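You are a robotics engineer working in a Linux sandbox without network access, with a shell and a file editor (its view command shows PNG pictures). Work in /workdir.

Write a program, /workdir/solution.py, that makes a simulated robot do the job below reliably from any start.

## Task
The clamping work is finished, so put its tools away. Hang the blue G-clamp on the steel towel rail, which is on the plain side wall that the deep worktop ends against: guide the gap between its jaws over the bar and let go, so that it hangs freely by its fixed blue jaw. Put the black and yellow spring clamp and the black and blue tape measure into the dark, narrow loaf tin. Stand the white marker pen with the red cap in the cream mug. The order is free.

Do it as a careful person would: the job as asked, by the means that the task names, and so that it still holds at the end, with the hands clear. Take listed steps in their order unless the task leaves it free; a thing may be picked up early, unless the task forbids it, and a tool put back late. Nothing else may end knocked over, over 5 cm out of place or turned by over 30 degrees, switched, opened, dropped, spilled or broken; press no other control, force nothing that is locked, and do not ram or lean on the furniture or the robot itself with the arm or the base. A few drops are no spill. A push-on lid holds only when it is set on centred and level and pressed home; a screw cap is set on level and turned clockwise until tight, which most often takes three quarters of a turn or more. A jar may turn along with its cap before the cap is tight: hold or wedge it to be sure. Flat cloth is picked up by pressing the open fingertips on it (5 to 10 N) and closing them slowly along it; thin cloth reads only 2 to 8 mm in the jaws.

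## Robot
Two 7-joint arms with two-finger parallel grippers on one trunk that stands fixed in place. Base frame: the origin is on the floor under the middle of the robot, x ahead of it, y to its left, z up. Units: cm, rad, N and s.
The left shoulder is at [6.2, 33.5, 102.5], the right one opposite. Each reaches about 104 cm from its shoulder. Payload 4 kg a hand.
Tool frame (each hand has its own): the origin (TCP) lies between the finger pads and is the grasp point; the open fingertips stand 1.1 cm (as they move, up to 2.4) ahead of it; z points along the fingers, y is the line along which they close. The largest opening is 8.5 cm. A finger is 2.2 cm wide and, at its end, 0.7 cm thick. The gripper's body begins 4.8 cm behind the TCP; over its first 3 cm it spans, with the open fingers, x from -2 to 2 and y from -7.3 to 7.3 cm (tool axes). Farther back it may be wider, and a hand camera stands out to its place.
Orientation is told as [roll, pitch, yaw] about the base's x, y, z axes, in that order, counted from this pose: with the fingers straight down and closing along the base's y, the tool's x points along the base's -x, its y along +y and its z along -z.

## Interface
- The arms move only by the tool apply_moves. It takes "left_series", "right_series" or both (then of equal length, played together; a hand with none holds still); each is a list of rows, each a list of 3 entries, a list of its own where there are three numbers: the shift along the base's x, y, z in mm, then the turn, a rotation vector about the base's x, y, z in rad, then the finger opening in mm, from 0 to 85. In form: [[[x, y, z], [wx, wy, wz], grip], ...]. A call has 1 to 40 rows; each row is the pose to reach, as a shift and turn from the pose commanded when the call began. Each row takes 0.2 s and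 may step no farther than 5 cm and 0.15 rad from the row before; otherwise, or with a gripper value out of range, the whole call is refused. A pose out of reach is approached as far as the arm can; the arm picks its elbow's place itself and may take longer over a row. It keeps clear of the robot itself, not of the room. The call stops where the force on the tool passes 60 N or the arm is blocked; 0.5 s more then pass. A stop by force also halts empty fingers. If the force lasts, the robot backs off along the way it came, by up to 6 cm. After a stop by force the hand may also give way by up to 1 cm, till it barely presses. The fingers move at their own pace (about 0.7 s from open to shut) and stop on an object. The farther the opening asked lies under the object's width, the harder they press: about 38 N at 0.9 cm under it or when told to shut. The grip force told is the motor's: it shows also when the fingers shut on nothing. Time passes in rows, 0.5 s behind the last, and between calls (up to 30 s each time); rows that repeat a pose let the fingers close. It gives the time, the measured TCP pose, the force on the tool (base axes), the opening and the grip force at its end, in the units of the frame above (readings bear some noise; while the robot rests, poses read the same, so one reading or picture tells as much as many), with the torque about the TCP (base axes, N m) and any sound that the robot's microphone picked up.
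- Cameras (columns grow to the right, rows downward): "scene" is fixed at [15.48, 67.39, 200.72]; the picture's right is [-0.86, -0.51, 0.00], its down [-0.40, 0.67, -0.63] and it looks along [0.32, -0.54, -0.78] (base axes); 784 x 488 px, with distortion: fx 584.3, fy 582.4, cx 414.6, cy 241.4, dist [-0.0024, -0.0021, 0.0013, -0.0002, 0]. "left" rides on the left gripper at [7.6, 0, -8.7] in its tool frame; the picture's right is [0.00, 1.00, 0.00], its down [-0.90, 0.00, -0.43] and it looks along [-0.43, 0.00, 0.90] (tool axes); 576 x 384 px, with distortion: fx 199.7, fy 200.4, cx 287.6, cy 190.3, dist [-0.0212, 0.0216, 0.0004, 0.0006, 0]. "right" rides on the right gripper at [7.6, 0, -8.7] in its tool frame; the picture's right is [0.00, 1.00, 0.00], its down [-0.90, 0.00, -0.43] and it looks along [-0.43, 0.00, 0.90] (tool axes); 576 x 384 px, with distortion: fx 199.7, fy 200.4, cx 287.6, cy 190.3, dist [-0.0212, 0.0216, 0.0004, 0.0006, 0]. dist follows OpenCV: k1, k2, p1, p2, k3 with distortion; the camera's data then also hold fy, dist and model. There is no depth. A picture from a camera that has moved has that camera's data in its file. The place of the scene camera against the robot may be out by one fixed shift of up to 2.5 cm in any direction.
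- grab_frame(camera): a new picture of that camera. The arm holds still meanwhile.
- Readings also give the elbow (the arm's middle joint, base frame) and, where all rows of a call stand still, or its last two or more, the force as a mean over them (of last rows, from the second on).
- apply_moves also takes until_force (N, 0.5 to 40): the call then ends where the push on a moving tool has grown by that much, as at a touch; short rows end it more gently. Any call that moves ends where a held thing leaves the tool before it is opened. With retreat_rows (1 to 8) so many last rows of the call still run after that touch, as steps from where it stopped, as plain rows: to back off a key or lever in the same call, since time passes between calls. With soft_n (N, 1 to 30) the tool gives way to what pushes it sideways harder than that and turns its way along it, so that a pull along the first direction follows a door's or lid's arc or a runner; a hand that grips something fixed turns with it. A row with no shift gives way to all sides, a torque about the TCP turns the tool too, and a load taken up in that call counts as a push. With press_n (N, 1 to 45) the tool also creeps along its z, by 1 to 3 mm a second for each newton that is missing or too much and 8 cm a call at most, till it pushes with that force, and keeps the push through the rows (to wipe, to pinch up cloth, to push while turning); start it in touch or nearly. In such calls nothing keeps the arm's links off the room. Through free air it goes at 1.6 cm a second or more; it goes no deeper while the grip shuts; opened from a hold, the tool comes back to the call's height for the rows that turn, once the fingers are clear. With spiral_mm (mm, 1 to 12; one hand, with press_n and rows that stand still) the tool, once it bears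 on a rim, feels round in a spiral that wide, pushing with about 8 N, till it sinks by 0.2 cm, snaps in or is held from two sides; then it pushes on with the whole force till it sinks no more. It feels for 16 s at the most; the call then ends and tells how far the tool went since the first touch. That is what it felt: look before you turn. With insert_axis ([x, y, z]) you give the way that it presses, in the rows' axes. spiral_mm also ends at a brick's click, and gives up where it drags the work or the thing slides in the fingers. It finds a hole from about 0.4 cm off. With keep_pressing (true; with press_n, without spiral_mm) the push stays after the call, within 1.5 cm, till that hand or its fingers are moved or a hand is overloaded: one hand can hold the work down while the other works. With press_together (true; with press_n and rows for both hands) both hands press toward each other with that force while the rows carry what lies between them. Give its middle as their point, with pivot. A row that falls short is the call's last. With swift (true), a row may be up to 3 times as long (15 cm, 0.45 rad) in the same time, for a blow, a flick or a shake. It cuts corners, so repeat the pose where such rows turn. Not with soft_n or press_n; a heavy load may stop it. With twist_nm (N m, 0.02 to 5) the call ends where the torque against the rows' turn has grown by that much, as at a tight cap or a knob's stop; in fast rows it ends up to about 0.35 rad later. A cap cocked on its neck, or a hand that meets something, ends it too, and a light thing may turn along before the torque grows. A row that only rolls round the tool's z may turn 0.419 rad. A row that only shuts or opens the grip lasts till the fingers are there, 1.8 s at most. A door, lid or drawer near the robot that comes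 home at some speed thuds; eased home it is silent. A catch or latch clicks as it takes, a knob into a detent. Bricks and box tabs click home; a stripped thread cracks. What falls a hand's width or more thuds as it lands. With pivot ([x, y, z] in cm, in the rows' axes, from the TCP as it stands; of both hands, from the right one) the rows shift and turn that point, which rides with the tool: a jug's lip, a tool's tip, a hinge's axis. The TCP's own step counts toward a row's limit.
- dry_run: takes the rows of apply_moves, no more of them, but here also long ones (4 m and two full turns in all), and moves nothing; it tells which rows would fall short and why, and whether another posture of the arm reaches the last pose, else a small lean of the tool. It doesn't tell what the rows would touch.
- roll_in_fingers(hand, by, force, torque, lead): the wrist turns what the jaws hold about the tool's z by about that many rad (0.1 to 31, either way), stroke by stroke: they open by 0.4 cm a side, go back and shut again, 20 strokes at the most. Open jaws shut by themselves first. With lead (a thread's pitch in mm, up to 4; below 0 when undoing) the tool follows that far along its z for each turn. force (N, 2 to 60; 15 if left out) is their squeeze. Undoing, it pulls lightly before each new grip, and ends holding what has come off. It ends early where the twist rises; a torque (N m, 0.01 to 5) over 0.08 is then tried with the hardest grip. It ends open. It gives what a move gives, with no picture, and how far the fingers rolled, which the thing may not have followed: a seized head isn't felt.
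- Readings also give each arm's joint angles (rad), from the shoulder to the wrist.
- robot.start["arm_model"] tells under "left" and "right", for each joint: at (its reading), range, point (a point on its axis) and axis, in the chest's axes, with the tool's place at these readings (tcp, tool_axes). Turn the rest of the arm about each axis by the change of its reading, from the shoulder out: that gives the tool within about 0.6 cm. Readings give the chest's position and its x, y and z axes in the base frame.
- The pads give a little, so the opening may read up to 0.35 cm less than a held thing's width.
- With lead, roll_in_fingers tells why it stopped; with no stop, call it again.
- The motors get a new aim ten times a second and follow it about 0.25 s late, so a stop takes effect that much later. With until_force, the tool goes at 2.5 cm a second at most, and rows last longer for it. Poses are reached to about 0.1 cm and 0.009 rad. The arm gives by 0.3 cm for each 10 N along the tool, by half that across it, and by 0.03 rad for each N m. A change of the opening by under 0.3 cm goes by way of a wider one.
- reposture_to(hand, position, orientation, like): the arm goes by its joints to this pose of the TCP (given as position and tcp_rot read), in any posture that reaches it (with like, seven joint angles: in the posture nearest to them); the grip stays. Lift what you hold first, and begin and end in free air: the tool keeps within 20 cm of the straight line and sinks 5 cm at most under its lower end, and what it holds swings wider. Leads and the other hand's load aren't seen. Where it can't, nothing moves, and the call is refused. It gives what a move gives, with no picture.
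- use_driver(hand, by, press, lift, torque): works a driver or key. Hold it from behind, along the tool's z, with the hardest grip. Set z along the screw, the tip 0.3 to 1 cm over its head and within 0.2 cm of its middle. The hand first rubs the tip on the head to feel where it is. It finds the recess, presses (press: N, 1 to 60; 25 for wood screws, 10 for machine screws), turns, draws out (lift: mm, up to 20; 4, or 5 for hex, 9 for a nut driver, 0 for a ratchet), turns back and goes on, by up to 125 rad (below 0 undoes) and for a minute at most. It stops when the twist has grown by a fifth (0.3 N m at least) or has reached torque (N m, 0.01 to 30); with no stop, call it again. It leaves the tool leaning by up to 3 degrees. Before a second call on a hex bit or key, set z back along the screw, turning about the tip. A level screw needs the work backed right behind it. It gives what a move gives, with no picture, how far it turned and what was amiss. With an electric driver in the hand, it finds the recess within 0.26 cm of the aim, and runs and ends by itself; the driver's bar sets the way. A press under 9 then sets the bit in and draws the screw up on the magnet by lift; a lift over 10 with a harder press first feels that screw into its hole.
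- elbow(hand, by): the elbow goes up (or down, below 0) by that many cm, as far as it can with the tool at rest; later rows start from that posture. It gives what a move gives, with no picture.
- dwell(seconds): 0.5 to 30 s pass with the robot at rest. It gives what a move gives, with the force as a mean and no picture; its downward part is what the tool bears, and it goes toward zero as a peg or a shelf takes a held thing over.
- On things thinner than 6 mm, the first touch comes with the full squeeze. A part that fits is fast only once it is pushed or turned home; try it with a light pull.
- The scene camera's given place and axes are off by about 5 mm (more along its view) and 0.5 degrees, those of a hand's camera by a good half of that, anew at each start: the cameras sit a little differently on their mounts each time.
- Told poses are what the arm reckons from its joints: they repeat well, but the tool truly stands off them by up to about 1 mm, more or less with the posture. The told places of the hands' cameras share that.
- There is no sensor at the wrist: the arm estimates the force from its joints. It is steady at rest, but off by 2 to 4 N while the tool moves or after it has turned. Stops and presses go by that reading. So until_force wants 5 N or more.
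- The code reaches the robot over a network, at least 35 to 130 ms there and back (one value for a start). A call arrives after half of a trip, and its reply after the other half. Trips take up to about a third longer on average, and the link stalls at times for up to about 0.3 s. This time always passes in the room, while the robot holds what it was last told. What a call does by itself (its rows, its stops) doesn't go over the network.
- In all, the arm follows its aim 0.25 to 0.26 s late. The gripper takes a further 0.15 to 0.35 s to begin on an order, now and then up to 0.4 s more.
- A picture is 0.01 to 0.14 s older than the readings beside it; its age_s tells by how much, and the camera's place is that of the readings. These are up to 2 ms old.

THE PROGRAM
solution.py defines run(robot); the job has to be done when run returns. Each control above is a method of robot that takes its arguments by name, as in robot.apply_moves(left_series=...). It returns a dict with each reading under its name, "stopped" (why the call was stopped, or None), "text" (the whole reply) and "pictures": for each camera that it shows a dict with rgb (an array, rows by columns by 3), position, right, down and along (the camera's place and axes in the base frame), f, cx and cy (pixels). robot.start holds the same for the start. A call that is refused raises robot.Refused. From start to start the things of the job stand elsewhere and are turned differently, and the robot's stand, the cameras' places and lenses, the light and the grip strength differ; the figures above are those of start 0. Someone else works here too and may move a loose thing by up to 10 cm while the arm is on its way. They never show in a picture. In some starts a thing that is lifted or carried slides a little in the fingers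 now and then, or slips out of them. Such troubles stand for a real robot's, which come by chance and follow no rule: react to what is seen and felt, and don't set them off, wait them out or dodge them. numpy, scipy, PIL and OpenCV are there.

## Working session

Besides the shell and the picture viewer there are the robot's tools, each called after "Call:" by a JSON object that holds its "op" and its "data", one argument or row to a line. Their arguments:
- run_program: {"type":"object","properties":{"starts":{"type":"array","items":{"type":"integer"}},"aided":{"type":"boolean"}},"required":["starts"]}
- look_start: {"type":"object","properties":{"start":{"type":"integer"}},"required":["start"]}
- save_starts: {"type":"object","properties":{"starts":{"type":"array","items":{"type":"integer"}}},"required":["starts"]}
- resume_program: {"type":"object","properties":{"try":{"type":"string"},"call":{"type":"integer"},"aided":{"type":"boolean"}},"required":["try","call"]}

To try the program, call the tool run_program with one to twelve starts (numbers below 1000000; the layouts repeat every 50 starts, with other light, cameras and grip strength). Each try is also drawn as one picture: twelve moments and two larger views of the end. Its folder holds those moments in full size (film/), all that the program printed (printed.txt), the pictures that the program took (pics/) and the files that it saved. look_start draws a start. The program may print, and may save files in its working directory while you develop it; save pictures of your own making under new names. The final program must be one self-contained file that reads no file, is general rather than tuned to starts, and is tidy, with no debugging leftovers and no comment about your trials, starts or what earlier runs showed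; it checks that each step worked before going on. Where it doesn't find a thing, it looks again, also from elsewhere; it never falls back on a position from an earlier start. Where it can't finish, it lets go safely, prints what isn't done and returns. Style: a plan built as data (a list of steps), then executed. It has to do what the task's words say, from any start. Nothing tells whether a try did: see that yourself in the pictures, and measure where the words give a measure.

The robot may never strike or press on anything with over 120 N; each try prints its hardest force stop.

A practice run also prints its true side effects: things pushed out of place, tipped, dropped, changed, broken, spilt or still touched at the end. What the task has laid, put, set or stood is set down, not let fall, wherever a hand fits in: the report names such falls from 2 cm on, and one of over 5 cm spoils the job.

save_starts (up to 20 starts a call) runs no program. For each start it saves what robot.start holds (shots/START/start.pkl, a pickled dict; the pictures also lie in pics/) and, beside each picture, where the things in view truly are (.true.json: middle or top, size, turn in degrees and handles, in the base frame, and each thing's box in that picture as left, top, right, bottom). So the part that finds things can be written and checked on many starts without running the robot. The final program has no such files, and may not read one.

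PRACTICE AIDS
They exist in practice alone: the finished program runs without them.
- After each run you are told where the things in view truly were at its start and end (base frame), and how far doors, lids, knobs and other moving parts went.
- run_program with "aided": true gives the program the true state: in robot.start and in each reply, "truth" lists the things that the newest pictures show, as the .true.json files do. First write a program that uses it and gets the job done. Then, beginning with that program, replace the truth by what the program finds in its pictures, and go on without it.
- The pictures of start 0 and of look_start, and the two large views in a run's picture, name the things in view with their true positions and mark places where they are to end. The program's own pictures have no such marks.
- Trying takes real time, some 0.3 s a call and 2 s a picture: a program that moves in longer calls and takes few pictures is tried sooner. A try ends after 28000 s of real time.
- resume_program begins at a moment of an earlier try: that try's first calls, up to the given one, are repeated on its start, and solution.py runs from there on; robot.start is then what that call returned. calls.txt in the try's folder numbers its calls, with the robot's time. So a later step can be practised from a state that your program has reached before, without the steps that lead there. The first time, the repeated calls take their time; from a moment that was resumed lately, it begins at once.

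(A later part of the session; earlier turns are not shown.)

```bash
cd /workdir && cat src/a_geometry.py src/b_robot.py src/c_shapes.py
```

```text
"""Puts the clamping tools away: G-clamp on the towel rail, spring clamp and
tape measure in the loaf tin, marker pen in the mug.

Lengths are in cm, angles in rad. A pose is a 4 x 4 matrix in the base frame.
"""
from dataclasses import dataclass, field
from itertools import islice

import cv2
import numpy as np
from scipy.optimize import minimize
from scipy.sparse.csgraph import dijkstra
from scipy.spatial.distance import cdist
from scipy.spatial.transform import Rotation

HANDS = ("left", "right")
WORKTOP = 90.0
X, Y, Z = np.eye(3)
FINGERS_DOWN = np.diag([-1.0, 1.0, -1.0, 1.0])


class Setback(Exception):
    """A step did not work out; the message says what was seen or felt."""


def other(hand):
    return HANDS[1 - HANDS.index(hand)]


# ---------------------------------------------------------------- geometry

def unit(v):
    v = np.asarray(v, float)
    return v / (np.linalg.norm(v, axis=-1, keepdims=True) + 1e-12)


def wrap(angle):
    return (angle + np.pi) % (2 * np.pi) - np.pi


def ramp(value, low, high):
    return np.clip((value - low) / (high - low), 0, 1)


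def shift(*offset):
    """Translation by (x, y, z), or by each vector of an array."""
    offset = np.asarray(offset[0] if len(offset) == 1 else offset, float)
    pose = np.tile(np.eye(4), offset.shape[:-1] + (1, 1))
    pose[..., :3, 3] = offset
    return pose


def turn(axis, angle):
    """Rotation about a unit axis by an angle, or by each angle of an array."""
    cross = np.zeros((4, 4))
    cross[:3, :3] = np.cross(np.eye(3), axis)
    angle = np.asarray(angle, float)[..., None, None]
    return np.eye(4) + np.sin(angle) * cross + (1 - np.cos(angle)) * (cross @ cross)


def spin(vectors):
    """Rotation by each rotation vector of an array."""
    pose = shift(np.zeros_like(vectors))
    pose[:, :3, :3] = Rotation.from_rotvec(vectors).as_matrix()
    return pose


def flat(x, y, yaw, z=WORKTOP):
    return shift(x, y, z) @ turn(Z, yaw)


def facing(place, direction, side=X):
    """Pose at a place whose z points along a direction and whose x is nearest to side."""
    forward = unit(direction)
    across = unit(np.cross(forward, side))
    pose = shift(place)
    pose[..., :3, :3] = np.stack([np.cross(across, forward), across, forward], axis=-1)
    return pose


def inverse(pose):
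    result = np.zeros_like(pose)
    result[..., :3, :3] = np.swapaxes(pose[..., :3, :3], -1, -2)
    result[..., :3, 3:] = -result[..., :3, :3] @ pose[..., :3, 3:]
    result[..., 3, 3] = 1
    return result


def carry(pose, points):
    """Points given in a pose's frame, as seen from outside it."""
    return points @ np.swapaxes(pose[..., :3, :3], -1, -2) + pose[..., None, :3, 3]


def yaw_of(pose):
    return np.arctan2(pose[1, 0], pose[0, 0])


def twist(start, end):
    """Shift and rotation vector that lead from one pose to another."""
    rotation = end[..., :3, :3] @ np.swapaxes(start[..., :3, :3], -1, -2)
    vector = Rotation.from_matrix(rotation.reshape(-1, 3, 3)).as_rotvec()
    return end[..., :3, 3] - start[..., :3, 3], vector.reshape(rotation.shape[:-1])


def apart(a, b):
    """Distance and angle between two poses."""
    offset, vector = twist(a, b)
    return np.linalg.norm(offset, axis=-1), np.linalg.norm(vector, axis=-1)


def between(start, end, step, angle_step):
    """Evenly spaced poses after start, up to and including end."""
    offset, vector = twist(start, end)
    count = int(max(1, np.ceil(np.linalg.norm(offset) / step), np.ceil(np.linalg.norm(vector) / angle_step)))
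    share = np.arange(1, count + 1)[:, None] / count
    return shift(start[:3, 3] + share * offset) @ spin(share * vector) @ shift(-start[:3, 3]) @ start


def combinations(*choices):
    """One array per list of choices, together covering every combination."""
    return [grid.ravel() for grid in np.meshgrid(*choices, indexing="ij")]


def beads(points, radius, spacing):
    """Balls (x, y, z, radius) strung along a polyline."""
    points = np.asarray(points, float)
    run = np.r_[0, np.cumsum(np.linalg.norm(np.diff(points, axis=0), axis=1))]
    places = np.linspace(0, run[-1], int(np.ceil(run[-1] / spacing)) + 1)
    columns = [np.interp(places, run, column) for column in points.T]
    return np.stack(columns + [np.full(len(places), radius)], axis=1)


@dataclass
class Box:
    """A solid box, or a cylinder along its x if it is round."""
    pose: np.ndarray
    half: tuple
    round: bool = False

    def distance(self, points):
        x, y, z = np.moveaxis(abs((points - self.pose[:3, 3]) @ self.pose[:3, :3]), -1, 0)
        if self.round:
            y, z = np.sqrt(y * y + z * z), -99.0
        x, y, z = x - self.half[0], y - self.half[1], z - self.half[2]
        outside = np.sqrt(np.maximum(x, 0) ** 2 + np.maximum(y, 0) ** 2 + np.maximum(z, 0) ** 2)
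        return outside + np.minimum(np.maximum(np.maximum(x, y), z), 0)

    def at(self, pose):
        return Box(pose @ self.pose, self.half, self.round)


@dataclass
class Cluster:
    """A solid made of balls (x, y, z, radius)."""
    balls: np.ndarray

    def distance(self, points):
        return (cdist(points.reshape(-1, 3), self.balls[:, :3]) - self.balls[:, 3]).min(axis=1).reshape(points.shape[:-1])


def carry_balls(pose, balls):
    return np.c_[carry(pose, balls[:, :3]), balls[:, 3]]


def gap(centres, radii, solids, care=6.0):
    """Least distance of each set of balls from the solids, as far as it is under care."""
    sets = centres.reshape((-1,) + centres.shape[-2:])
    middles = sets.mean(axis=1)
    spans = (np.linalg.norm(sets - middles[:, None], axis=-1) + radii).max(axis=1)
    least = np.full(len(sets), care)
    for solid in solids:
        near = solid.distance(middles) - spans < least
        if near.any():
            least[near] = np.minimum(least[near], (solid.distance(sets[near]) - radii).min(axis=-1))
    return least.reshape(centres.shape[:-2])


def clearance(poses, balls, solids, care=6.0):
    """Least distance from the solids of balls that ride on each pose."""
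    return gap(carry(poses, balls[:, :3]), balls[:, 3], solids, care)


def hidden(eyes, points, balls):
    """For each eye and each of its points, whether a ball lies in the line of sight."""
    lines = points - eyes[:, None]
    lengths, rays = np.linalg.norm(lines, axis=-1), unit(lines)
    blocked = np.zeros(lengths.shape, bool)
    for *centre, radius in balls:
        offsets = (centre - eyes)[:, None]
        along, distance = (rays * offsets).sum(axis=-1), np.linalg.norm(offsets, axis=-1)
        blocked |= (distance > radius + 2) & (along > 0) & (along < lengths) & (distance ** 2 - along ** 2 < radius ** 2)
    return blocked


# ------------------------------------------------------- the robot's shape

CAMERA_IN_TOOL = np.array([[0, -0.903, -0.43, 7.6], [1, 0, 0, 0], [0, -0.43, 0.903, -8.7], [0, 0, 0, 1]])
HAND_BODY = np.array([
    [0, 1.2, -6.6, 1.9], [0, -1.2, -6.6, 1.9], [0, 1.9, -8.6, 2.3], [0, -1.9, -8.6, 2.3],
    [0, 0, -12.3, 4.3], [0, 0, -16, 4.0], [0, 0, -20, 4.0], [0, 0, -24.5, 4.4],
    [8.1, 0, -10, 2.5], [-4.3, 0, -10.3, 2.8],
    [6, -3.3, -15.3, 2.4], [6, 0, -15.3, 2.4], [6, 3.3, -15.3, 2.4]])
TRUNK = [Box(shift(4.5, 0, 71), (13, 47, 3)), Box(shift(-4, 0, 112), (3, 3, 40)), Box(shift(-3, 0, 155), (7, 13, 9))]
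WIDE_OPEN = 8.5


def fingertip(opening):
    """How far the fingertips stand ahead of the TCP; the linkage swings them forward as it shuts."""
    return np.sqrt(5.75 ** 2 - (opening / 2 - 0.57) ** 2) - 3.3


def finger_joints(opening):
    """Places (y, z) of one finger's tip, knuckle and crank."""
    tip, inner = fingertip(opening), opening / 2
    swing = np.arctan2(tip + 3.3, inner - 0.57) - 0.99
    return np.array([[inner, tip], [inner + 2.5, tip - 5.1], [3.06 + 3.17 * np.cos(swing), 3.17 * np.sin(swing) - 8.35]])


def finger_balls(opening, spacing=1.3):
    """Balls along the edges of both fingers and their linkages."""
    tip, knuckle, crank = finger_joints(opening)
    outlines = [(1.1, 0.0, [tip - [0, 3.7], tip]),
                (1.1, 0.0, [tip + [0.7, 0], tip + [0.7, -0.3]]),
                (0.6, 0.55, [tip + [0.8, -1.2], tip + [0.8, -4.0]]),
                (1.1, 0.65, [tip + [1.3, -4.5], knuckle]),
                (1.3, 0.7, [knuckle, crank])]
    return np.vstack([beads([[sx * half, sy * y, z] for y, z in line], radius, spacing)
                      for half, radius, line in outlines for sx in (-1, 1) for sy in (-1, 1)])


def hand_balls(opening):
    """A few generous balls around the whole hand."""
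    tip, knuckle, crank = finger_joints(opening)
    line = [tip + [0.4, -0.8], tip + [0.8, -3.8], knuckle - [0.5, 0], crank]
    return np.vstack([beads([[0, side * y, z] for y, z in line], 1.4, 1.9) for side in (-1, 1)] + [HAND_BODY])


def hand_outline(opening):
    """Balls that fill what the hand can hide from a camera."""
    return np.vstack([finger_balls(opening, 0.6) * [0.55, 1, 1, 0.55] + [0, 0, 0, 0.55], HAND_BODY])


class Arm:
    """Kinematics of one arm; every method works on whole arrays of postures or poses."""

    SWIVELS = np.radians(np.arange(-90, 91, 15))
    LINKS = [(1, 3, 0.2, 6.0), (1, 3, 0.4, 5.5), (1, 3, 0.6, 5.5), (1, 3, 0.8, 6.0), (1, 3, 1.0, 7.0),
             (3, 5, 0.25, 6.0), (3, 5, 0.5, 5.0), (3, 5, 0.75, 5.0), (3, 5, 1.0, 6.0)]
    RADII = np.array([link[3] for link in LINKS])

    def __init__(self, model, chest):
        self.points = np.array(model["point"] + [model["tcp"]], float)
        self.axes = unit(model["axis"])
        self.low, self.high = np.array(model["range"]).T
        tool = np.array(model["tool_axes"]).T
        for i, angle in enumerate(model["at"]):
            back = turn(self.axes[i], -angle)[:3, :3]
            self.points[i + 1:] = (self.points[i + 1:] - self.points[i]) @ back.T + self.points[i]
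            self.axes[i + 1:] = self.axes[i + 1:] @ back.T
            tool = back @ tool
        self.points += chest
        self.tool = Rotation.from_matrix(tool).as_matrix()
        self.shoulder = np.r_[self.points[0, :2], self.points[1, 2]]
        self.upper, self.fore, self.hand = np.diff(self.points[[1, 3, 5, 7], 2])
        self.sense = np.sign(self.axes.sum(axis=1))

    def chain(self, q):
        """Joint places, joint axes and tool pose."""
        rotation = np.broadcast_to(np.eye(3), q.shape[:-1] + (3, 3))
        places, axes = [np.broadcast_to(self.points[0], q.shape[:-1] + (3,))], []
        for i in range(7):
            axes.append(rotation @ self.axes[i])
            rotation = rotation @ turn(self.axes[i], q[..., i])[..., :3, :3]
            places.append(places[-1] + rotation @ (self.points[i + 1] - self.points[i]))
        pose = shift(places[-1])
        pose[..., :3, :3] = rotation @ self.tool
        return np.stack(places, axis=-2), np.stack(axes, axis=-2), pose

    def links(self, places):
        """Centres of the balls that cover the arm from shoulder to wrist."""
        return np.stack([(1 - share) * places[..., a, :] + share * places[..., b, :]
                         for a, b, share, _ in self.LINKS], axis=-2)

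    def balls(self, q):
        """Balls that fill the arm from its mount to its wrist."""
        places = self.chain(q)[0]
        return beads([places[1] - 28 * Z, places[1], places[3], places[5]], 5.6, 5.0)

    def wrists(self, poses):
        return poses[..., :3, 3] - self.hand * poses[..., :3, 2]

    def slack(self, wrists):
        """How far each wrist is from being too far from, or too near to, the shoulder."""
        span = np.linalg.norm(wrists - self.shoulder, axis=-1)
        return np.minimum(self.upper + self.fore - span, span - 25.0)

    def eased(self, poses):
        """The poses, leant outward just enough to be within easy reach."""
        axes = unit(np.cross(poses[:, :3, 3] - self.shoulder, Z))
        poses = poses.copy()
        for _ in range(5):
            lean = spin(0.06 * axes * (self.slack(self.wrists(poses)) < 2.5)[:, None])
            poses[:, :3, :3] = lean[:, :3, :3] @ poses[:, :3, :3]
        return poses

    def margin(self, q):
        """Least angle left to a joint's end."""
        return np.minimum(q - self.low, self.high - q).min(axis=-1)

    def postures(self, poses):
        """Approximate postures for each pose: every elbow swivel, shoulder flip and wrist flip."""
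        poses = poses[:, None]
        line = self.wrists(poses) - self.shoulder
        span = np.linalg.norm(line, axis=-1, keepdims=True)
        line = line / span
        rise = np.arccos(np.clip((self.upper ** 2 + span ** 2 - self.fore ** 2) / (2 * self.upper * span), -1, 1))
        bend = np.arccos(np.clip((span ** 2 - self.upper ** 2 - self.fore ** 2) / (2 * self.upper * self.fore), -1, 1))
        side = unit(np.cross(line, Z))
        out = np.cos(self.SWIVELS)[:, None] * np.cross(side, line) + np.sin(self.SWIVELS)[:, None] * side
        upper, hinge = np.cos(rise) * line + np.sin(rise) * out, np.cross(out, line)
        shoulder = np.stack([np.cross(hinge, upper), hinge, upper], axis=-1)
        forearm = shoulder @ turn(Y, bend[..., 0])[..., :3, :3]
        wrist = np.swapaxes(forearm, -1, -2) @ poses[..., :3, :3] @ self.tool.T
        bend = np.broadcast_to(bend, upper.shape[:-1] + (1,))
        branches = [np.concatenate([self._euler(shoulder, a), bend, self._euler(wrist, b)], axis=-1)
                    for a in (1, -1) for b in (1, -1)]
        return wrap(np.concatenate(branches, axis=1) * self.sense)

    @staticmethod
    def _euler(m, sign):
        return np.stack([np.arctan2(sign * m[..., 1, 2], sign * m[..., 0, 2]),
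                         sign * np.arccos(np.clip(m[..., 2, 2], -1, 1)),
                         np.arctan2(sign * m[..., 2, 1], -sign * m[..., 2, 0])], axis=-1)

    def follow(self, q, poses, rounds=4):
        """The postures nearest to q that reach the poses, and whether they do."""
        for _ in range(rounds):
            places, axes, pose = self.chain(q)
            offset, vector = twist(pose, poses)
            jacobian = np.concatenate([np.cross(axes, places[..., 7:, :] - places[..., :7, :]) / 30, axes], axis=-1)
            error = np.concatenate([offset / 30, vector], axis=-1)[..., None]
            normal = np.swapaxes(jacobian, -1, -2) @ jacobian + 1e-3 * np.eye(6)
            q = q + np.clip((jacobian @ np.linalg.solve(normal, error))[..., 0], -0.4, 0.4)
        distance, angle = apart(self.chain(q)[2], poses)
        return q, (distance < 0.25) & (angle < 0.02)


# ------------------------------------------------------ the things' shapes

@dataclass
class Part:
    """A convex piece of a thing, with the names of the telling colours that it shows."""
    colour: str
    corners: np.ndarray
    box: Box


def rod(colour, start, end, width, height=None):
    """A straight piece: round if no height is given, else a bar with blunt edges."""
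    start, end = np.array(start, float), np.array(end, float)
    along = unit(end - start)
    across = unit(np.cross(Z, along)) if abs(along[2]) < 0.99 else Y
    pose = shift((start + end) / 2)
    pose[:3, :3] = np.stack([along, across, np.cross(along, across)], axis=1)
    half = np.array([np.linalg.norm(end - start), width, height or width]) / 2
    angles = np.linspace(0, 2 * np.pi, 16 if width > 4 else 8, endpoint=False) + np.pi / 8
    ring = np.stack([np.cos(angles), np.sin(angles)], axis=1)
    ring = ring / np.abs(ring).max(axis=1, keepdims=True) if height or width <= 4 else ring
    corners = np.vstack([np.c_[np.full(len(ring), side), ring] for side in (-1, 1)]) * half
    return Part(colour, carry(pose, corners), Box(pose, half, round=height is None))


def rods(colour, line, width, height):
    """Bars along a polyline in the plane z = 0, lapping a little so that bends stay closed."""
    line = np.c_[line, np.zeros(len(line))]
    return [rod(colour, a - 0.2 * unit(b - a), b + 0.2 * unit(b - a), width, height) for a, b in zip(line, line[1:])]


def block(colour, corners):
    corners = np.array(corners, float)
    low, high = corners.min(axis=0), corners.max(axis=0)
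    return Part(colour, corners, Box(shift((low + high) / 2), (high - low) / 2))


@dataclass
class Site:
    """Where a thing can be pinched; bite is how far the fingertips should reach past the point."""
    point: tuple
    closing: tuple
    width: float
    bite: float
    cost: float = 0.0


@dataclass
class Shape:
    """A thing's parts, the colour to seek it by, the attitudes it can rest in and its pinch sites."""
    parts: list
    key: str
    rests: list
    sites: list = field(default_factory=list)
    walls: list = field(default_factory=list)
    weight: float = 1.0
    balance: tuple = (0, 0, 0)
    symmetric: bool = False

    def __post_init__(self):
        self.corners = np.vstack([part.corners for part in self.parts])
        self.spans = np.cumsum([0] + [len(part.corners) for part in self.parts])
        self.middles = np.array([part.box.pose[:3, 3] for part in self.parts])
        self.colours = sorted({colour for part in self.parts for colour in part.colour.split()})
        self.paints = [[float(colour in part.colour.split()) for colour in self.colours] for part in self.parts]
        self.centre = (self.corners.min(axis=0) + self.corners.max(axis=0)) / 2
        self.radius = np.linalg.norm(self.corners - self.centre, axis=1).max()
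        points = np.vstack([self.corners, self.middles] + [(part.corners + middle) / 2 for part, middle in zip(self.parts, self.middles)])
        spread = np.unique(np.round(points / 2.2), axis=0, return_index=True)[1]
        self.balls = np.c_[points[spread], np.full(len(spread), 0.8)]

    def solids(self, pose):
        return [box.at(pose) for box in self.walls or [part.box for part in self.parts]]


def displacement(shape, start, end):
    """How far the farthest-moved corner of a thing goes between two poses."""
    ends = [end, end @ turn(Z, np.pi)] if shape.symmetric else [end]
    return min(np.linalg.norm(carry(each, shape.corners) - carry(start, shape.corners), axis=1).max() for each in ends)


def g_clamp_shape():
    """x runs from the screw's handle to the fixed jaw, y from the jaws to the spine."""
    line = [(-3.6, -1.2), (-3.6, 1.1), (-2.85, 3.0), (-0.95, 3.75), (6.2, 3.75), (8.1, 3.0), (8.85, 1.1), (8.85, -2.0)]
    parts = rods("blue", line, 2.2, 1.5) + [
        rod("blue", (7.6, -2.3, 0), (8.7, -2.3, 0), 2.2), rod("blue", (-4.8, -2.3, 0), (-2.5, -2.3, 0), 2.4),
        rod("steel", (-9.7, -2.3, 0), (-4.8, -2.3, 0), 1.2), rod("steel", (-2.5, -2.3, 0), (1.9, -2.3, 0), 1.2),
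        rod("steel", (1.9, -2.3, 0), (2.8, -2.3, 0), 2.2), rod("steel", (-9.1, -5.0, 0), (-9.1, 1.0, 0), 0.6)]
    sites = [Site((x, 3.75, 0), Y, 2.2, 1.3) for x in (-0.6, 0.2, 1.1, 2.0, 3.0, 3.8)]
    sites += [Site((-3.6, 0.1, 0), X, 2.2, 1.3, 2.5)]
    sites += [Site((x, y, 0), Z, 1.5, 1.5, 0.5) for x, y in ((-3.3, 1.6), (0.5, 3.5), (3.5, 3.5))]
    return Shape(parts, "blue", [shift(0, 0, 1.3), shift(0, 0, 1.3) @ turn(X, np.pi)], sites, weight=7.0, balance=(1.0, 0.5, 0))


def spring_clamp_shape():
    """x runs from the handles to the jaws."""
    parts = [rod("yellow", (5.5, 0, 0), (7.55, 0, 0), 1.45, 2.0), rod("", (0.6, 0, -1.1), (0.6, 0, 1.1), 1.4)]
    for side in (-1, 1):
        parts += rods("dark", np.array([(-3.4, 3.0), (0, 2.2), (4.2, 2.0), (6.0, 1.2)]) * [1, side], 1.45, 1.9)
        parts += [rod("yellow", (-7.7, 3.9 * side, 0), (-3.1, 3.6 * side, 0), 1.15, 2.1),
                  rod("dark", (-6.3, 3.35 * side, 0), (-3.4, 2.7 * side, 0), 0.7, 1.7)]
    sites = [Site((x, side * y, 0), unit((0.23 * side, 1, 0)), 1.5, 1.1, cost)
             for side in (-1, 1) for x, y, cost in ((-2.1, 2.7, 0.0), (-5.2, 3.5, 0.4))]
    return Shape(parts, "yellow", [shift(0, 0, 1.25)], sites + [Site((1, 0, 0), Y, 5.95, 1.1, 0.3)])


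def tape_shape():
    """It stands on its flat side; y is the axis of its spool."""
    arc = np.linspace(0, np.pi, 9)
    outline = list(zip(3.3 * np.cos(arc) - 0.1, 3.2 * np.sin(arc) + 0.1)) + [(-3.4, -3.2), (3.3, -3.2)]
    parts = [block("dark", [(x, y, z) for x, z in outline for y in (-1.5, 1.5)]),
             rod("blue", (-0.2, -1.7, 0.1), (-0.2, -1.5, 0.1), 5.2), rod("blue", (-0.2, 1.5, 0.1), (-0.2, 1.7, 0.1), 5.2),
             rod("blue", (1.3, 0, 3.2), (2.6, 0, 2.4), 1.5, 0.6),
             rod("", (-2.1, -1.8, 0.1), (1.7, -1.8, 0.1), 0.1, 2.3), rod("", (-1.2, 1.9, 0.4), (0.8, 1.9, 0.4), 0.1, 4.4)]
    lying = [shift(0, 0, 1.7) @ turn(X, side * np.pi / 2) for side in (-1, 1)]
    sites = [Site((0, 0, 0.8), Y, 3.5, 1.7), Site((0, 0, -0.8), X, 6.6, 1.2, 0.8), Site((0, 0, 0), Z, 6.5, 1.2, 0.8)]
    return Shape(parts, "blue", [shift(0, 0, 3.3)] + lying, sites, weight=2.0)


def marker_shape():
    """x runs from the foot to the cap."""
    parts = [rod("red", (1.9, 0, 0), (6.6, 0, 0), 1.7), rod("red red-dot", (-6.75, 0, 0), (-6.1, 0, 0), 1.4)]
    parts += [rod("white", (x, 0, 0), (x + 2.6, 0, 0), 1.6) for x in (-6.1, -3.5, -0.9)]
    sites = [Site((x, 0, 0), Y, 1.8, 1.0, cost) for x, cost in ((4.6, 0.0), (3.6, 0.1), (-4.6, 0.2))]
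    return Shape(parts, "red", [shift(0, 0, 0.9)], sites, weight=0.3)


def tin_shape():
    """x runs along the tin; the origin is on the worktop."""
    def outline(x, y, z):
        return [(sx * (x - a), sy * (y - b), z) for sx in (-1, 1) for sy in (-1, 1) for a, b in ((0, 1), (0.3, 0.3), (1, 0))]

    parts = [block("dark", outline(10.7, 4.8, 0) + outline(12.35, 6.4, 6.9)), block("dark hollow", outline(11.6, 5.65, 7))]
    walls = [Box(shift(0, 0, -0.8), (11, 5, 0.2))]
    for yaw, out, half in ((0, 11.6, 6.4), (1, 5.65, 12.35), (2, 11.6, 6.4), (3, 5.65, 12.35)):
        side = turn(Z, yaw * np.pi / 2)
        walls += [Box(side @ shift(out - 0.4, 0, 3.5) @ turn(Y, 0.16), (0.15, half, 3.5)),
                  Box(side @ shift(out + 0.38, 0, 6.7), (0.38, half, 0.3))]
    return Shape(parts, "dark", [np.eye(4)], walls=walls, symmetric=True)


def mug_shape():
    """x points to the handle; the origin is on the worktop."""
    handle = [(3.8, 0, 8.0), (6.3, 0, 7.9), (7.2, 0, 6.2), (6.3, 0, 3.6), (3.8, 0, 2.4)]
    parts = [rod("cream", (0, 0, 0.2), (0, 0, 9.5), 7.8), rod("cream shaded", (0, 0, 9.4), (0, 0, 9.5), 6.8)]
    return Shape(parts + [rod("cream", a, b, 1.4, 0.9) for a, b in zip(handle, handle[1:])], "cream", [np.eye(4)])


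G_CLAMP, SPRING_CLAMP, TAPE, MARKER, TIN, MUG = (
    "G-clamp", "spring clamp", "tape measure", "marker pen", "loaf tin", "mug")
SHAPES = {G_CLAMP: g_clamp_shape(), SPRING_CLAMP: spring_clamp_shape(), TAPE: tape_shape(),
          MARKER: marker_shape(), TIN: tin_shape(), MUG: mug_shape()}
```

```bash
cd /workdir && cat src/d_vision.py src/e_rail.py src/f_rig.py
```

```text
# ------------------------------------------------------------------- vision

COLOUR_WEIGHTS = {"blue": 1.0, "yellow": 1.0, "red": 1.0, "red-dot": 1.0, "cream": 1.0,
                  "dark": 0.6, "hollow": 0.6, "shaded": 0.5, "steel": 0.4, "white": 0.3}


class Picture:
    """A camera picture as hue and lightness, with the distance at which the robot blocks each pixel."""

    def __init__(self, data, robot_balls):
        self.eye = np.array(data["position"], float)
        self.axes = np.array([data["right"], data["down"], data["along"]], float).T
        self.focal = np.array([data["f"], data.get("fy", data["f"])])
        self.centre = np.array([data["cx"], data["cy"]])
        self.lens = data.get("dist", np.zeros(5))
        logs = np.log(cv2.GaussianBlur(np.asarray(data["rgb"], np.float32), (0, 0), 0.7) + 6)
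        self.light = logs.mean(axis=2)
        hue = logs[..., :2] - logs[..., 1:]
        hue -= np.median(hue[self.light > np.median(self.light)], axis=0)
        self.cover = self._cover(robot_balls)
        self.layers = np.dstack([hue, self.light, self.cover])

    def _cover(self, balls):
        rows, columns = self.light.shape
        rays = self.rays(np.dstack(np.meshgrid(np.arange(1.5, columns, 4), np.arange(1.5, rows, 4))))
        cover = np.full(rays.shape[:2], 999, np.float32)
        for centre, radius in zip(balls[:, :3] - self.eye, balls[:, 3]):
            distance = np.linalg.norm(centre)
            if distance > radius + 2:
                hit = rays @ centre > np.sqrt(distance ** 2 - radius ** 2)
                cover[hit] = np.minimum(cover[hit], distance - radius)
        return cv2.resize(cover, (columns, rows), interpolation=cv2.INTER_NEAREST)

    def rays(self, pixels):
        plane = (pixels - self.centre) / self.focal
        return unit(plane @ self.axes[:, :2].T + self.axes[:, 2])

    def pixels(self, points):
        local = ((points - self.eye) @ self.axes).astype(np.float32)
        depth = np.maximum(local[..., 2], 1e-3)
        x, y = np.clip(local[..., 0] / depth, -3, 3), np.clip(local[..., 1] / depth, -3, 3)
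        k1, k2, p1, p2, k3 = map(float, self.lens)
        r = np.minimum(x * x + y * y, 3.5)
        scale = 1 + r * (k1 + r * (k2 + r * k3))
        u = (x * scale + 2 * p1 * x * y + p2 * (r + 2 * x * x)) * float(self.focal[0]) + float(self.centre[0])
        v = (y * scale + 2 * p2 * x * y + p1 * (r + 2 * y * y)) * float(self.focal[1]) + float(self.centre[1])
        return np.where(local[..., 2] > 1, u, np.float32(-9)), v

    def sample(self, layers, points):
        """The layers' values where a grid of points appears; zero outside the picture."""
        return cv2.remap(layers, *self.pixels(points), cv2.INTER_LINEAR)


def colour_maps(reddish, yellowish, light, glint, sparkle):
    """How surely each pixel shows each colour, from 0 to 1.

    light is relative to the wider surroundings and glint to the nearest ones; sparkle is fine contrast.
    """
    blue = ramp(-yellowish - 0.5 * reddish, 0.10, 0.30)
    yellow = ramp(yellowish - np.maximum(reddish - 0.2, 0), 0.20, 0.50)
    red = ramp(reddish - 0.7 * np.maximum(yellowish, 0), 0.15, 0.50)
    cream = ramp(yellowish, 0.03, 0.11) * ramp(reddish - 0.4 * yellowish, 0.14, 0.06)
    plain = 1 - np.maximum(np.maximum(blue, yellow), red)
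    dark = plain * ramp(light, -0.35, -0.85)
    return {"blue": blue, "yellow": yellow, "red": red, "red-dot": red, "cream": cream,
            "shaded": cream * ramp(light, -0.15, -0.5), "dark": dark, "hollow": dark,
            "white": plain * ramp(glint, 0.0, 0.08), "steel": plain * ramp(sparkle, 0.015, 0.06)}


@dataclass
class Sighting:
    """match: how well the visible share of the thing has its colours; outline: how well its edges fit."""
    pose: np.ndarray = None
    match: float = 0.0
    visible: float = 0.0
    outline: float = 0.0

    @property
    def merit(self):
        return self.match * self.visible + min(self.match, 0.15) * (1 - self.visible)

    @property
    def rank(self):
        return self.merit + self.outline


class Patch:
    """The part of a picture that falls on a square plane, made ready to compare with one shape."""

    def __init__(self, picture, shape, plane, half, scale, others):
        self.shape, self.plane, self.scale, self.middle = shape, plane, scale, int(half * scale)
        self.to_plane = inverse(plane)
        self.eye = carry(self.to_plane, picture.eye[None])[0]
        self.offsets = np.arange(-self.middle, self.middle + 1) / scale
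        points = plane[:3, 3] + self.offsets[None, :, None] * plane[:3, 0] + self.offsets[:, None, None] * plane[:3, 1]
        reddish, yellowish, light, cover = np.moveaxis(picture.sample(picture.layers, points), -1, 0)
        free = cover > np.linalg.norm(points - picture.eye, axis=-1) + 3
        light = np.where(free, light - np.percentile(light[free], 75), 0) if free.any() else 0 * light
        maps = colour_maps(reddish, yellowish, light, light - self._blur(light, 1.2),
                           self._blur(abs(light - self._blur(light, 0.4)), 0.25))
        shown = np.dstack([maps[colour] for colour in shape.colours]).astype(np.float32)
        telling = np.array([COLOUR_WEIGHTS[colour] == 1 for colour in shape.colours])
        self.known = free[..., None] | (telling & (shown > 0.5))
        for neighbour, pose in others:
            outline = cv2.dilate(self.draw(pose, neighbour).max(axis=2), np.ones((3, 3))) > 0
            nearer = np.linalg.norm(pose[:3, 3] - picture.eye) < np.linalg.norm(plane[:3, 3] - picture.eye) + 4
            if nearer and not (neighbour.walls and neighbour.parts[0].box.at(pose).distance(plane[:3, 3]) < 0):
                self.known[outline] &= telling & (shown[outline] > 0.5)
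            self.known[outline] &= [colour.replace("hollow", "dark") not in neighbour.colours for colour in shape.colours]
        self.shown = np.where(self.known, shown, 0).astype(np.float32)
        self.weights = np.array([COLOUR_WEIGHTS[colour] for colour in shape.colours], np.float32)
        by_light = [colour in ("dark", "hollow") for colour in shape.colours]
        relief = (np.where(by_light, -3 * light[..., None], self.shown) * self.known).astype(np.float32)
        relief -= self._blur(relief, 0.6) / np.maximum(self._blur(self.known.astype(np.float32), 0.6), 1e-3)
        self.gain = (self.known * self.weights * (self.shown - 0.5 + relief)).astype(np.float32)

    def _blur(self, layers, width):
        return cv2.GaussianBlur(layers, (0, 0), width * self.scale).reshape(layers.shape)

    def draw(self, pose, shape=None):
        """One layer for each of the shape's colours, set where the camera would see it."""
        shape, local = shape or self.shape, self.to_plane @ pose
        rays = carry(local, shape.corners) - self.eye
        reach = abs(self.eye[2]) / np.maximum(-np.sign(self.eye[2]) * rays[:, 2], 0.5)
        spots = (((self.eye[:2] + rays[:, :2] * reach[:, None]) * self.scale + self.middle) * 16).astype(np.int32)
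        canvas = np.zeros((len(self.offsets), len(self.offsets), len(shape.colours)), np.float32)
        for i in np.argsort(-np.linalg.norm(carry(local, shape.middles) - self.eye, axis=1)):
            hull = cv2.convexHull(spots[shape.spans[i]:shape.spans[i + 1]])
            cv2.fillConvexPoly(canvas, hull, shape.paints[i], shift=4)
        return canvas

    def fit(self, pose):
        """Area by which the picture bears a pose out."""
        return float(np.vdot(self.draw(pose), self.gain)) / self.scale ** 2

    def _ring(self, canvas):
        layer = canvas[..., self.shape.colours.index(self.shape.key)]
        inner, outer = (cv2.dilate(layer, cv2.getStructuringElement(cv2.MORPH_ELLIPSE, (size, size)))
                        for size in (2 * int(width * self.scale) + 1 for width in (0.8, 2.8)))
        return outer - inner

    def judge(self, pose):
        """The sighting of the thing at a pose."""
        canvas, key = self.draw(pose), self.shape.colours.index(self.shape.key)
        visible = (canvas * self.known).sum(axis=(0, 1))
        matched = (canvas * self.shown).sum(axis=(0, 1)) / (visible + 0.1 * self.scale ** 2)
        ring = self._ring(canvas) * self.known[..., key]
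        spill = (ring * self.shown[..., key]).sum() / (ring.sum() + 1)
        match = min(matched[key], np.average(matched, weights=self.weights * (visible > 0) + 1e-6)) - spill
        areas = canvas.sum(axis=(0, 1)) + 1
        return Sighting(pose, match, np.average(visible / areas, weights=self.weights),
                        np.vdot(canvas, self.gain) / (areas @ self.weights))

    def sweep(self, pose):
        """A rough match for the pose shifted to each pixel of the plane."""
        canvas, key = self.draw(pose), self.shape.colours.index(self.shape.key)
        ring = self._ring(canvas)
        areas = canvas.sum(axis=(0, 1))
        weights = self.weights * (areas > 3 * self.scale ** 2)
        stencil = canvas / (areas + 1) * weights / (weights.sum() + 0.01)
        stencil[..., key] -= ring / (ring.sum() + 1)
        rows, columns = np.nonzero(stencil.any(axis=2))
        top, left = rows.min(initial=self.middle), columns.min(initial=self.middle)
        stencil = stencil[top:rows.max(initial=self.middle) + 1, left:columns.max(initial=self.middle) + 1]
        shown = np.where(self.known, self.shown, np.float32(0.25))
        return sum(cv2.filter2D(shown[..., i], -1, stencil[..., i], anchor=(int(self.middle - left), int(self.middle - top)))
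                   for i in range(len(self.weights)))


def polish(score, pose, frame, freedoms, step=0.7, lever=6.0):
    """Climbs to the best pose nearby; freedoms index the frame's three shifts and three turns."""
    def moved(amounts):
        motion = np.zeros(6)
        motion[freedoms] = amounts
        change = shift(motion[:3])
        change[:3, :3] = cv2.Rodrigues(motion[3:] / lever)[0]
        return frame @ change @ inverse(frame) @ pose

    best = np.zeros(len(freedoms))
    for size in (step, -step / 2):
        simplex = best + size * np.eye(len(best) + 1, len(best), -1)
        best = minimize(lambda amounts: -score(moved(amounts)), best, method="Nelder-Mead",
                        options={"initial_simplex": simplex, "xatol": 0.06, "fatol": np.inf}).x
    return moved(best)


def close_patch(picture, shape, poses, others):
    """A patch that faces the camera and takes in the thing at a pose, or at each of several."""
    places = carry(poses, shape.centre[None]).reshape(-1, 3)
    middle = places.mean(axis=0)
    half = shape.radius + 4 + np.linalg.norm(places - middle, axis=1).max()
    return Patch(picture, shape, facing(middle, middle - picture.eye, picture.axes[:, 0]), half, min(5.0, 100 / half), others)


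def settle(shape, picture, pose, others):
    """Fits a thing that rests on a level surface near a given pose."""
    patch = close_patch(picture, shape, pose, others)
    return patch.judge(polish(patch.fit, pose, shift(pose[:3, 3]), [0, 1, 5]))


def guesses(shape, picture, place, reach, others, level):
    """Rough matches (score, pose) for a thing that rests within reach of a place."""
    plane = shift(place[0], place[1], level + carry(shape.rests[0], shape.centre[None])[0, 2])
    patch = Patch(picture, shape, plane, reach + shape.radius + 3, min(2.5, 22 / shape.radius), others)
    if patch.shown[..., shape.colours.index(shape.key)].max() < 0.5:
        return
    yaws = np.radians(np.arange(0, 180 if shape.symmetric else 360, 12))
    poses = np.array([flat(place[0], place[1], yaw, level) @ rest for rest in shape.rests for yaw in yaws])
    scores = np.array([patch.sweep(pose) for pose in poses])
    xs, ys = np.meshgrid(patch.offsets, patch.offsets)
    scores[:, np.maximum(abs(xs), abs(ys)) > reach] = -9
    for _ in range(5):
        index, row, column = np.unravel_index(scores.argmax(), scores.shape)
        x, y = xs[row, column], ys[row, column]
        yield scores[index, row, column], shift(x, y, 0) @ poses[index]
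        alike = apart(poses, poses[index])[1] < 0.7
        scores[alike[:, None, None] & (np.hypot(xs - x, ys - y) < shape.radius / 2)] = -9


def seek(shape, picture, places, reach, others, level=WORKTOP):
    """The best match for a thing that rests near one of the places, if anything there has its colour."""
    rough = sorted((guess for place in places for guess in guesses(shape, picture, place, reach, others, level)),
                   key=lambda guess: -guess[0])
    sightings = [settle(shape, picture, pose, others) for score, pose in rough[:8] if score > rough[0][0] - 0.25]
    return max(sightings, key=lambda sighting: sighting.rank, default=Sighting())


# ------------------------------------------------------------ the towel rail
# Its frame lies in the middle of the bar: x along it, y away from the wall, z up.

RAIL = "towel rail"
RAIL_HALF, RAIL_DEPTH, RAIL_RADIUS = 20.0, 8.5, 0.75
RAIL_HEIGHTS = np.arange(98, 127, 2.0)
RAIL_LINE = np.array([(x, 0, 0) for x in np.linspace(-19, 19, 13)]
                     + [(x, -y, 0) for x in (-RAIL_HALF, RAIL_HALF) for y in (1.5, 3, 4.5, 6, 7.5)])
RAIL_FLANKS = np.array([(x, y, z) for x in np.linspace(-13, 13, 5) for y, z in ((3, -3), (-3, 3))]
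                       + [(x, y, 0) for x in (-27, 27) for y in (0, -3, -6)])


class RailView:
    """A picture's fine edges, to find a thin bar before a plain wall."""

    def __init__(self, picture):
        self.picture = picture
        smooth = cv2.GaussianBlur(picture.light, (0, 0), 0.8)
        slopes = [cv2.Sobel(smooth, cv2.CV_32F, dx, 1 - dx) / 8 for dx in (0, 1)]
        edges = np.hypot(*[slope - cv2.GaussianBlur(slope, (0, 0), 4) for slope in slopes])
        self.free = cv2.erode((picture.cover > 900).astype(np.float32), np.ones((9, 9)))
        grain = np.percentile(edges[self.free > 0], 35)
        self.edges = np.tanh(np.maximum(edges - 1.5 * grain, 0) / 0.02).astype(np.float32)

    def blurred(self, width):
        return np.dstack([cv2.GaussianBlur(self.edges, (0, 0), width) * self.free, self.free])

    def support(self, layers, poses):
        """For each pose of the rail: edges along it less edges beside it."""
        line, flanks = (self.picture.sample(layers, carry(poses, points)) for points in (RAIL_LINE, RAIL_FLANKS))
        beside = flanks[..., 0].sum(axis=1) / (flanks[..., 1].sum(axis=1) + 0.1)
        return (np.sqrt(line[..., 0]) - np.sqrt(beside)[:, None] * line[..., 1]).mean(axis=1)

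    def candidates(self):
        """Poses of the rail that would explain one of the picture's straight edges."""
        light = self.picture.light - cv2.GaussianBlur(self.picture.light, (0, 0), 8)
        segments = cv2.createLineSegmentDetector().detect(np.clip(128 + 500 * light, 0, 255).astype(np.uint8))[0]
        segments = np.zeros((0, 2, 2)) if segments is None else segments.reshape(-1, 2, 2)
        column, row = segments.mean(axis=1).astype(int).T
        segments = segments[(self.free[row, column] > 0) & (np.linalg.norm(segments[:, 0] - segments[:, 1], axis=1) > 15)]
        index, height, slide = combinations(np.arange(len(segments)), RAIL_HEIGHTS, np.arange(-16, 17, 1.6))
        rays, eye = self.picture.rays(segments)[index], self.picture.eye
        travel = (height[:, None] - eye[2]) / rays[..., 2]
        ends = eye + rays * travel[..., None]
        length, along = np.linalg.norm(ends[:, 1] - ends[:, 0], axis=1), unit(ends[:, 1] - ends[:, 0])
        middle = ends.mean(axis=1) + slide[:, None] * along
        along *= -np.sign((np.cross(Z, along) * middle).sum(axis=1, keepdims=True))
        fits = (travel.min(axis=1) > 15) & (length > 6) & (length / 2 + abs(slide) < RAIL_HALF + 3)
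        return shift(middle[fits]) @ turn(Z, np.arctan2(along[fits, 1], along[fits, 0]))


def find_rail(views, free_points):
    """The rail's pose and its support in each view; its wall must leave the free points in the room."""
    poses = np.concatenate([view.candidates() for view in views])
    poses = poses[(np.linalg.norm(poses[:, :2, 3], axis=1) < 135)
                  & (carry(inverse(poses), free_points)[..., 1].min(axis=1) > 0)]
    if not len(poses):
        return None, [0.0]
    rough = [view.blurred(3.0) for view in views]
    scores = np.concatenate([sum(view.support(layers, batch) for view, layers in zip(views, rough))
                             for batch in np.array_split(poses, len(poses) // 20000 + 1)])
    results = []
    for _ in range(4):
        pose = poses[scores.argmax()]
        scores[np.linalg.norm(poses[:, :3, 3] - pose[:3, 3], axis=1) < 6] = -9
        results.append(fit_rail(views, pose))
    return max(results, key=lambda result: sum(result[1]))


def fit_rail(views, pose):
    for width in (4.0, 2.2):
        layers = [view.blurred(width) for view in views]

        def supports(pose):
            return [float(view.support(each, pose[None])[0]) for view, each in zip(views, layers)]

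        def score(pose):
            return sum(supports(pose)) - abs(pose[2, 3] - np.clip(pose[2, 3], RAIL_HEIGHTS[0], RAIL_HEIGHTS[-1]))

        pose = polish(score, pose, pose, [0, 1, 2, 5], step=width / 3, lever=RAIL_HALF)
    return pose, supports(pose)


# ------------------------------------------------------ working the robot

@dataclass
class Load:
    """A thing in a hand, and its pose in the tool's frame."""
    name: str
    pose: np.ndarray


class Dropped(Setback):
    def __init__(self, name, pose):
        super().__init__(f"the {name} left the fingers")
        self.name, self.pose = name, pose


class Rig:
    """The robot's controls and readings, in poses and centimetres."""

    def __init__(self, robot):
        self.robot, self.readings = robot, dict(robot.start)
        chest = np.array(robot.start["chest position"], float)
        self.arms = {hand: Arm(robot.start["arm_model"][hand], chest) for hand in HANDS}
        self.grips = {hand: WIDE_OPEN for hand in HANDS}
        self.loads = {}
        self.scene_shift = np.zeros(3)

    def tool(self, hand):
        pose = shift(self.readings[f"{hand}_position"])
        pose[:3, :3] = Rotation.from_euler("xyz", self.readings[f"{hand}_tcp_rot"]).as_matrix()
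        return pose @ FINGERS_DOWN

    def joints(self, hand):
        return np.array(self.readings[f"{hand}_joint angles"], float)

    def opening(self, hand):
        return float(np.clip(self.readings[f"{hand}_gripper_width"], 0, WIDE_OPEN))

    def force(self, hand):
        return np.array(self.readings[f"{hand}_ft_force"], float)

    def held(self, hand):
        return self.tool(hand) @ self.loads[hand].pose

    def burden(self, hand):
        """Balls around a hand and what it holds, in the tool's frame."""
        load = self.loads.get(hand)
        held = [carry_balls(load.pose, SHAPES[load.name].balls)] if load else []
        return np.vstack([hand_balls(self.opening(hand))] + held)

    def cluster(self, hand):
        """The room that an arm takes up, with its hand and load."""
        return Cluster(np.vstack([self.arms[hand].balls(self.joints(hand)), carry_balls(self.tool(hand), self.burden(hand))]))

    def look(self, camera, masking_loads=False):
        """A new picture, in which the robot, and if wished what it holds, is marked as blocking the view."""
        data = dict(self.robot.grab_frame(camera=camera)["pictures"][camera])
        if camera == "scene":
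            data["position"] = data["position"] + self.scene_shift
        balls = [self.arms[hand].balls(self.joints(hand)) for hand in HANDS]
        balls += [carry_balls(self.tool(hand), hand_outline(self.opening(hand))) for hand in HANDS]
        if masking_loads:
            balls += [carry_balls(self.held(hand), SHAPES[load.name].balls + [0, 0, 0, 0.7]) for hand, load in self.loads.items()]
        return Picture(data, np.vstack(balls))

    def _call(self, control, **arguments):
        """Uses a control and tells whether it was stopped; notices a load that is gone."""
        try:
            reply = getattr(self.robot, control)(**arguments)
        except self.robot.Refused as refusal:
            raise Setback(f"the robot refused a move ({refusal})") from refusal
        self.readings.update(reply)
        for hand, load in list(self.loads.items()):
            if self.opening(hand) < 0.6:
                pose = self.held(hand)
                del self.loads[hand]
                raise Dropped(load.name, pose)
        return bool(reply["stopped"])

    def dwell(self, seconds):
        self._call("dwell", seconds=seconds)

    def set_grip(self, hand, opening):
        if opening != self.grips[hand]:
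            self.grips[hand] = opening
            self._call("apply_moves", **{f"{hand}_series": [[[0, 0, 0], [0, 0, 0], 10 * opening]] * 2})

    def slide(self, hand, poses, step=2.0, touch=None):
        """Moves in straight lines through the poses and tells whether a touch of so many newtons ended it."""
        start = self.tool(hand)
        way = np.concatenate([between(a, b, step, 0.08) for a, b in zip([start, *poses], poses)])
        offsets, vectors = twist(start, way)
        rows = [[(10 * offset).tolist(), vector.tolist(), 10 * self.grips[hand]] for offset, vector in zip(offsets, vectors)]
        stopped = self._call("apply_moves", **{f"{hand}_series": rows}, **({"until_force": touch} if touch else {}))
        if not (stopped and touch):
            self._expect(hand, poses[-1])
        return stopped

    def swing(self, hand, postures, end):
        """Goes by the joints through the postures, in pieces short enough to keep to the checked way."""
        arm, way = self.arms[hand], []
        for a, b in zip(postures, postures[1:]):
            distance = apart(*arm.chain(np.array([a, b]))[2])[0]
            way += list(np.linspace(a, b, 2 + int(max(abs(b - a).max() / 1.0, distance / 30)))[1:])
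        for q, pose in zip(way, list(arm.chain(np.array(way))[2][:-1]) + [end]):
            m = pose @ FINGERS_DOWN
            angles = [np.arctan2(m[2, 1], m[2, 2]), np.arctan2(-m[2, 0], np.hypot(m[0, 0], m[1, 0])), yaw_of(m)]
            self._call("reposture_to", hand=hand, position=pose[:3, 3].tolist(),
                       orientation=[float(angle) for angle in angles], like=q.tolist())
            self._expect(hand, pose)

    def _expect(self, hand, pose):
        distance, angle = apart(self.tool(hand), pose)
        if distance > 1.2 or angle > 0.1:
            raise Setback(f"the {hand} hand ended {distance:.1f} cm and {angle:.2f} rad off its aim")
```

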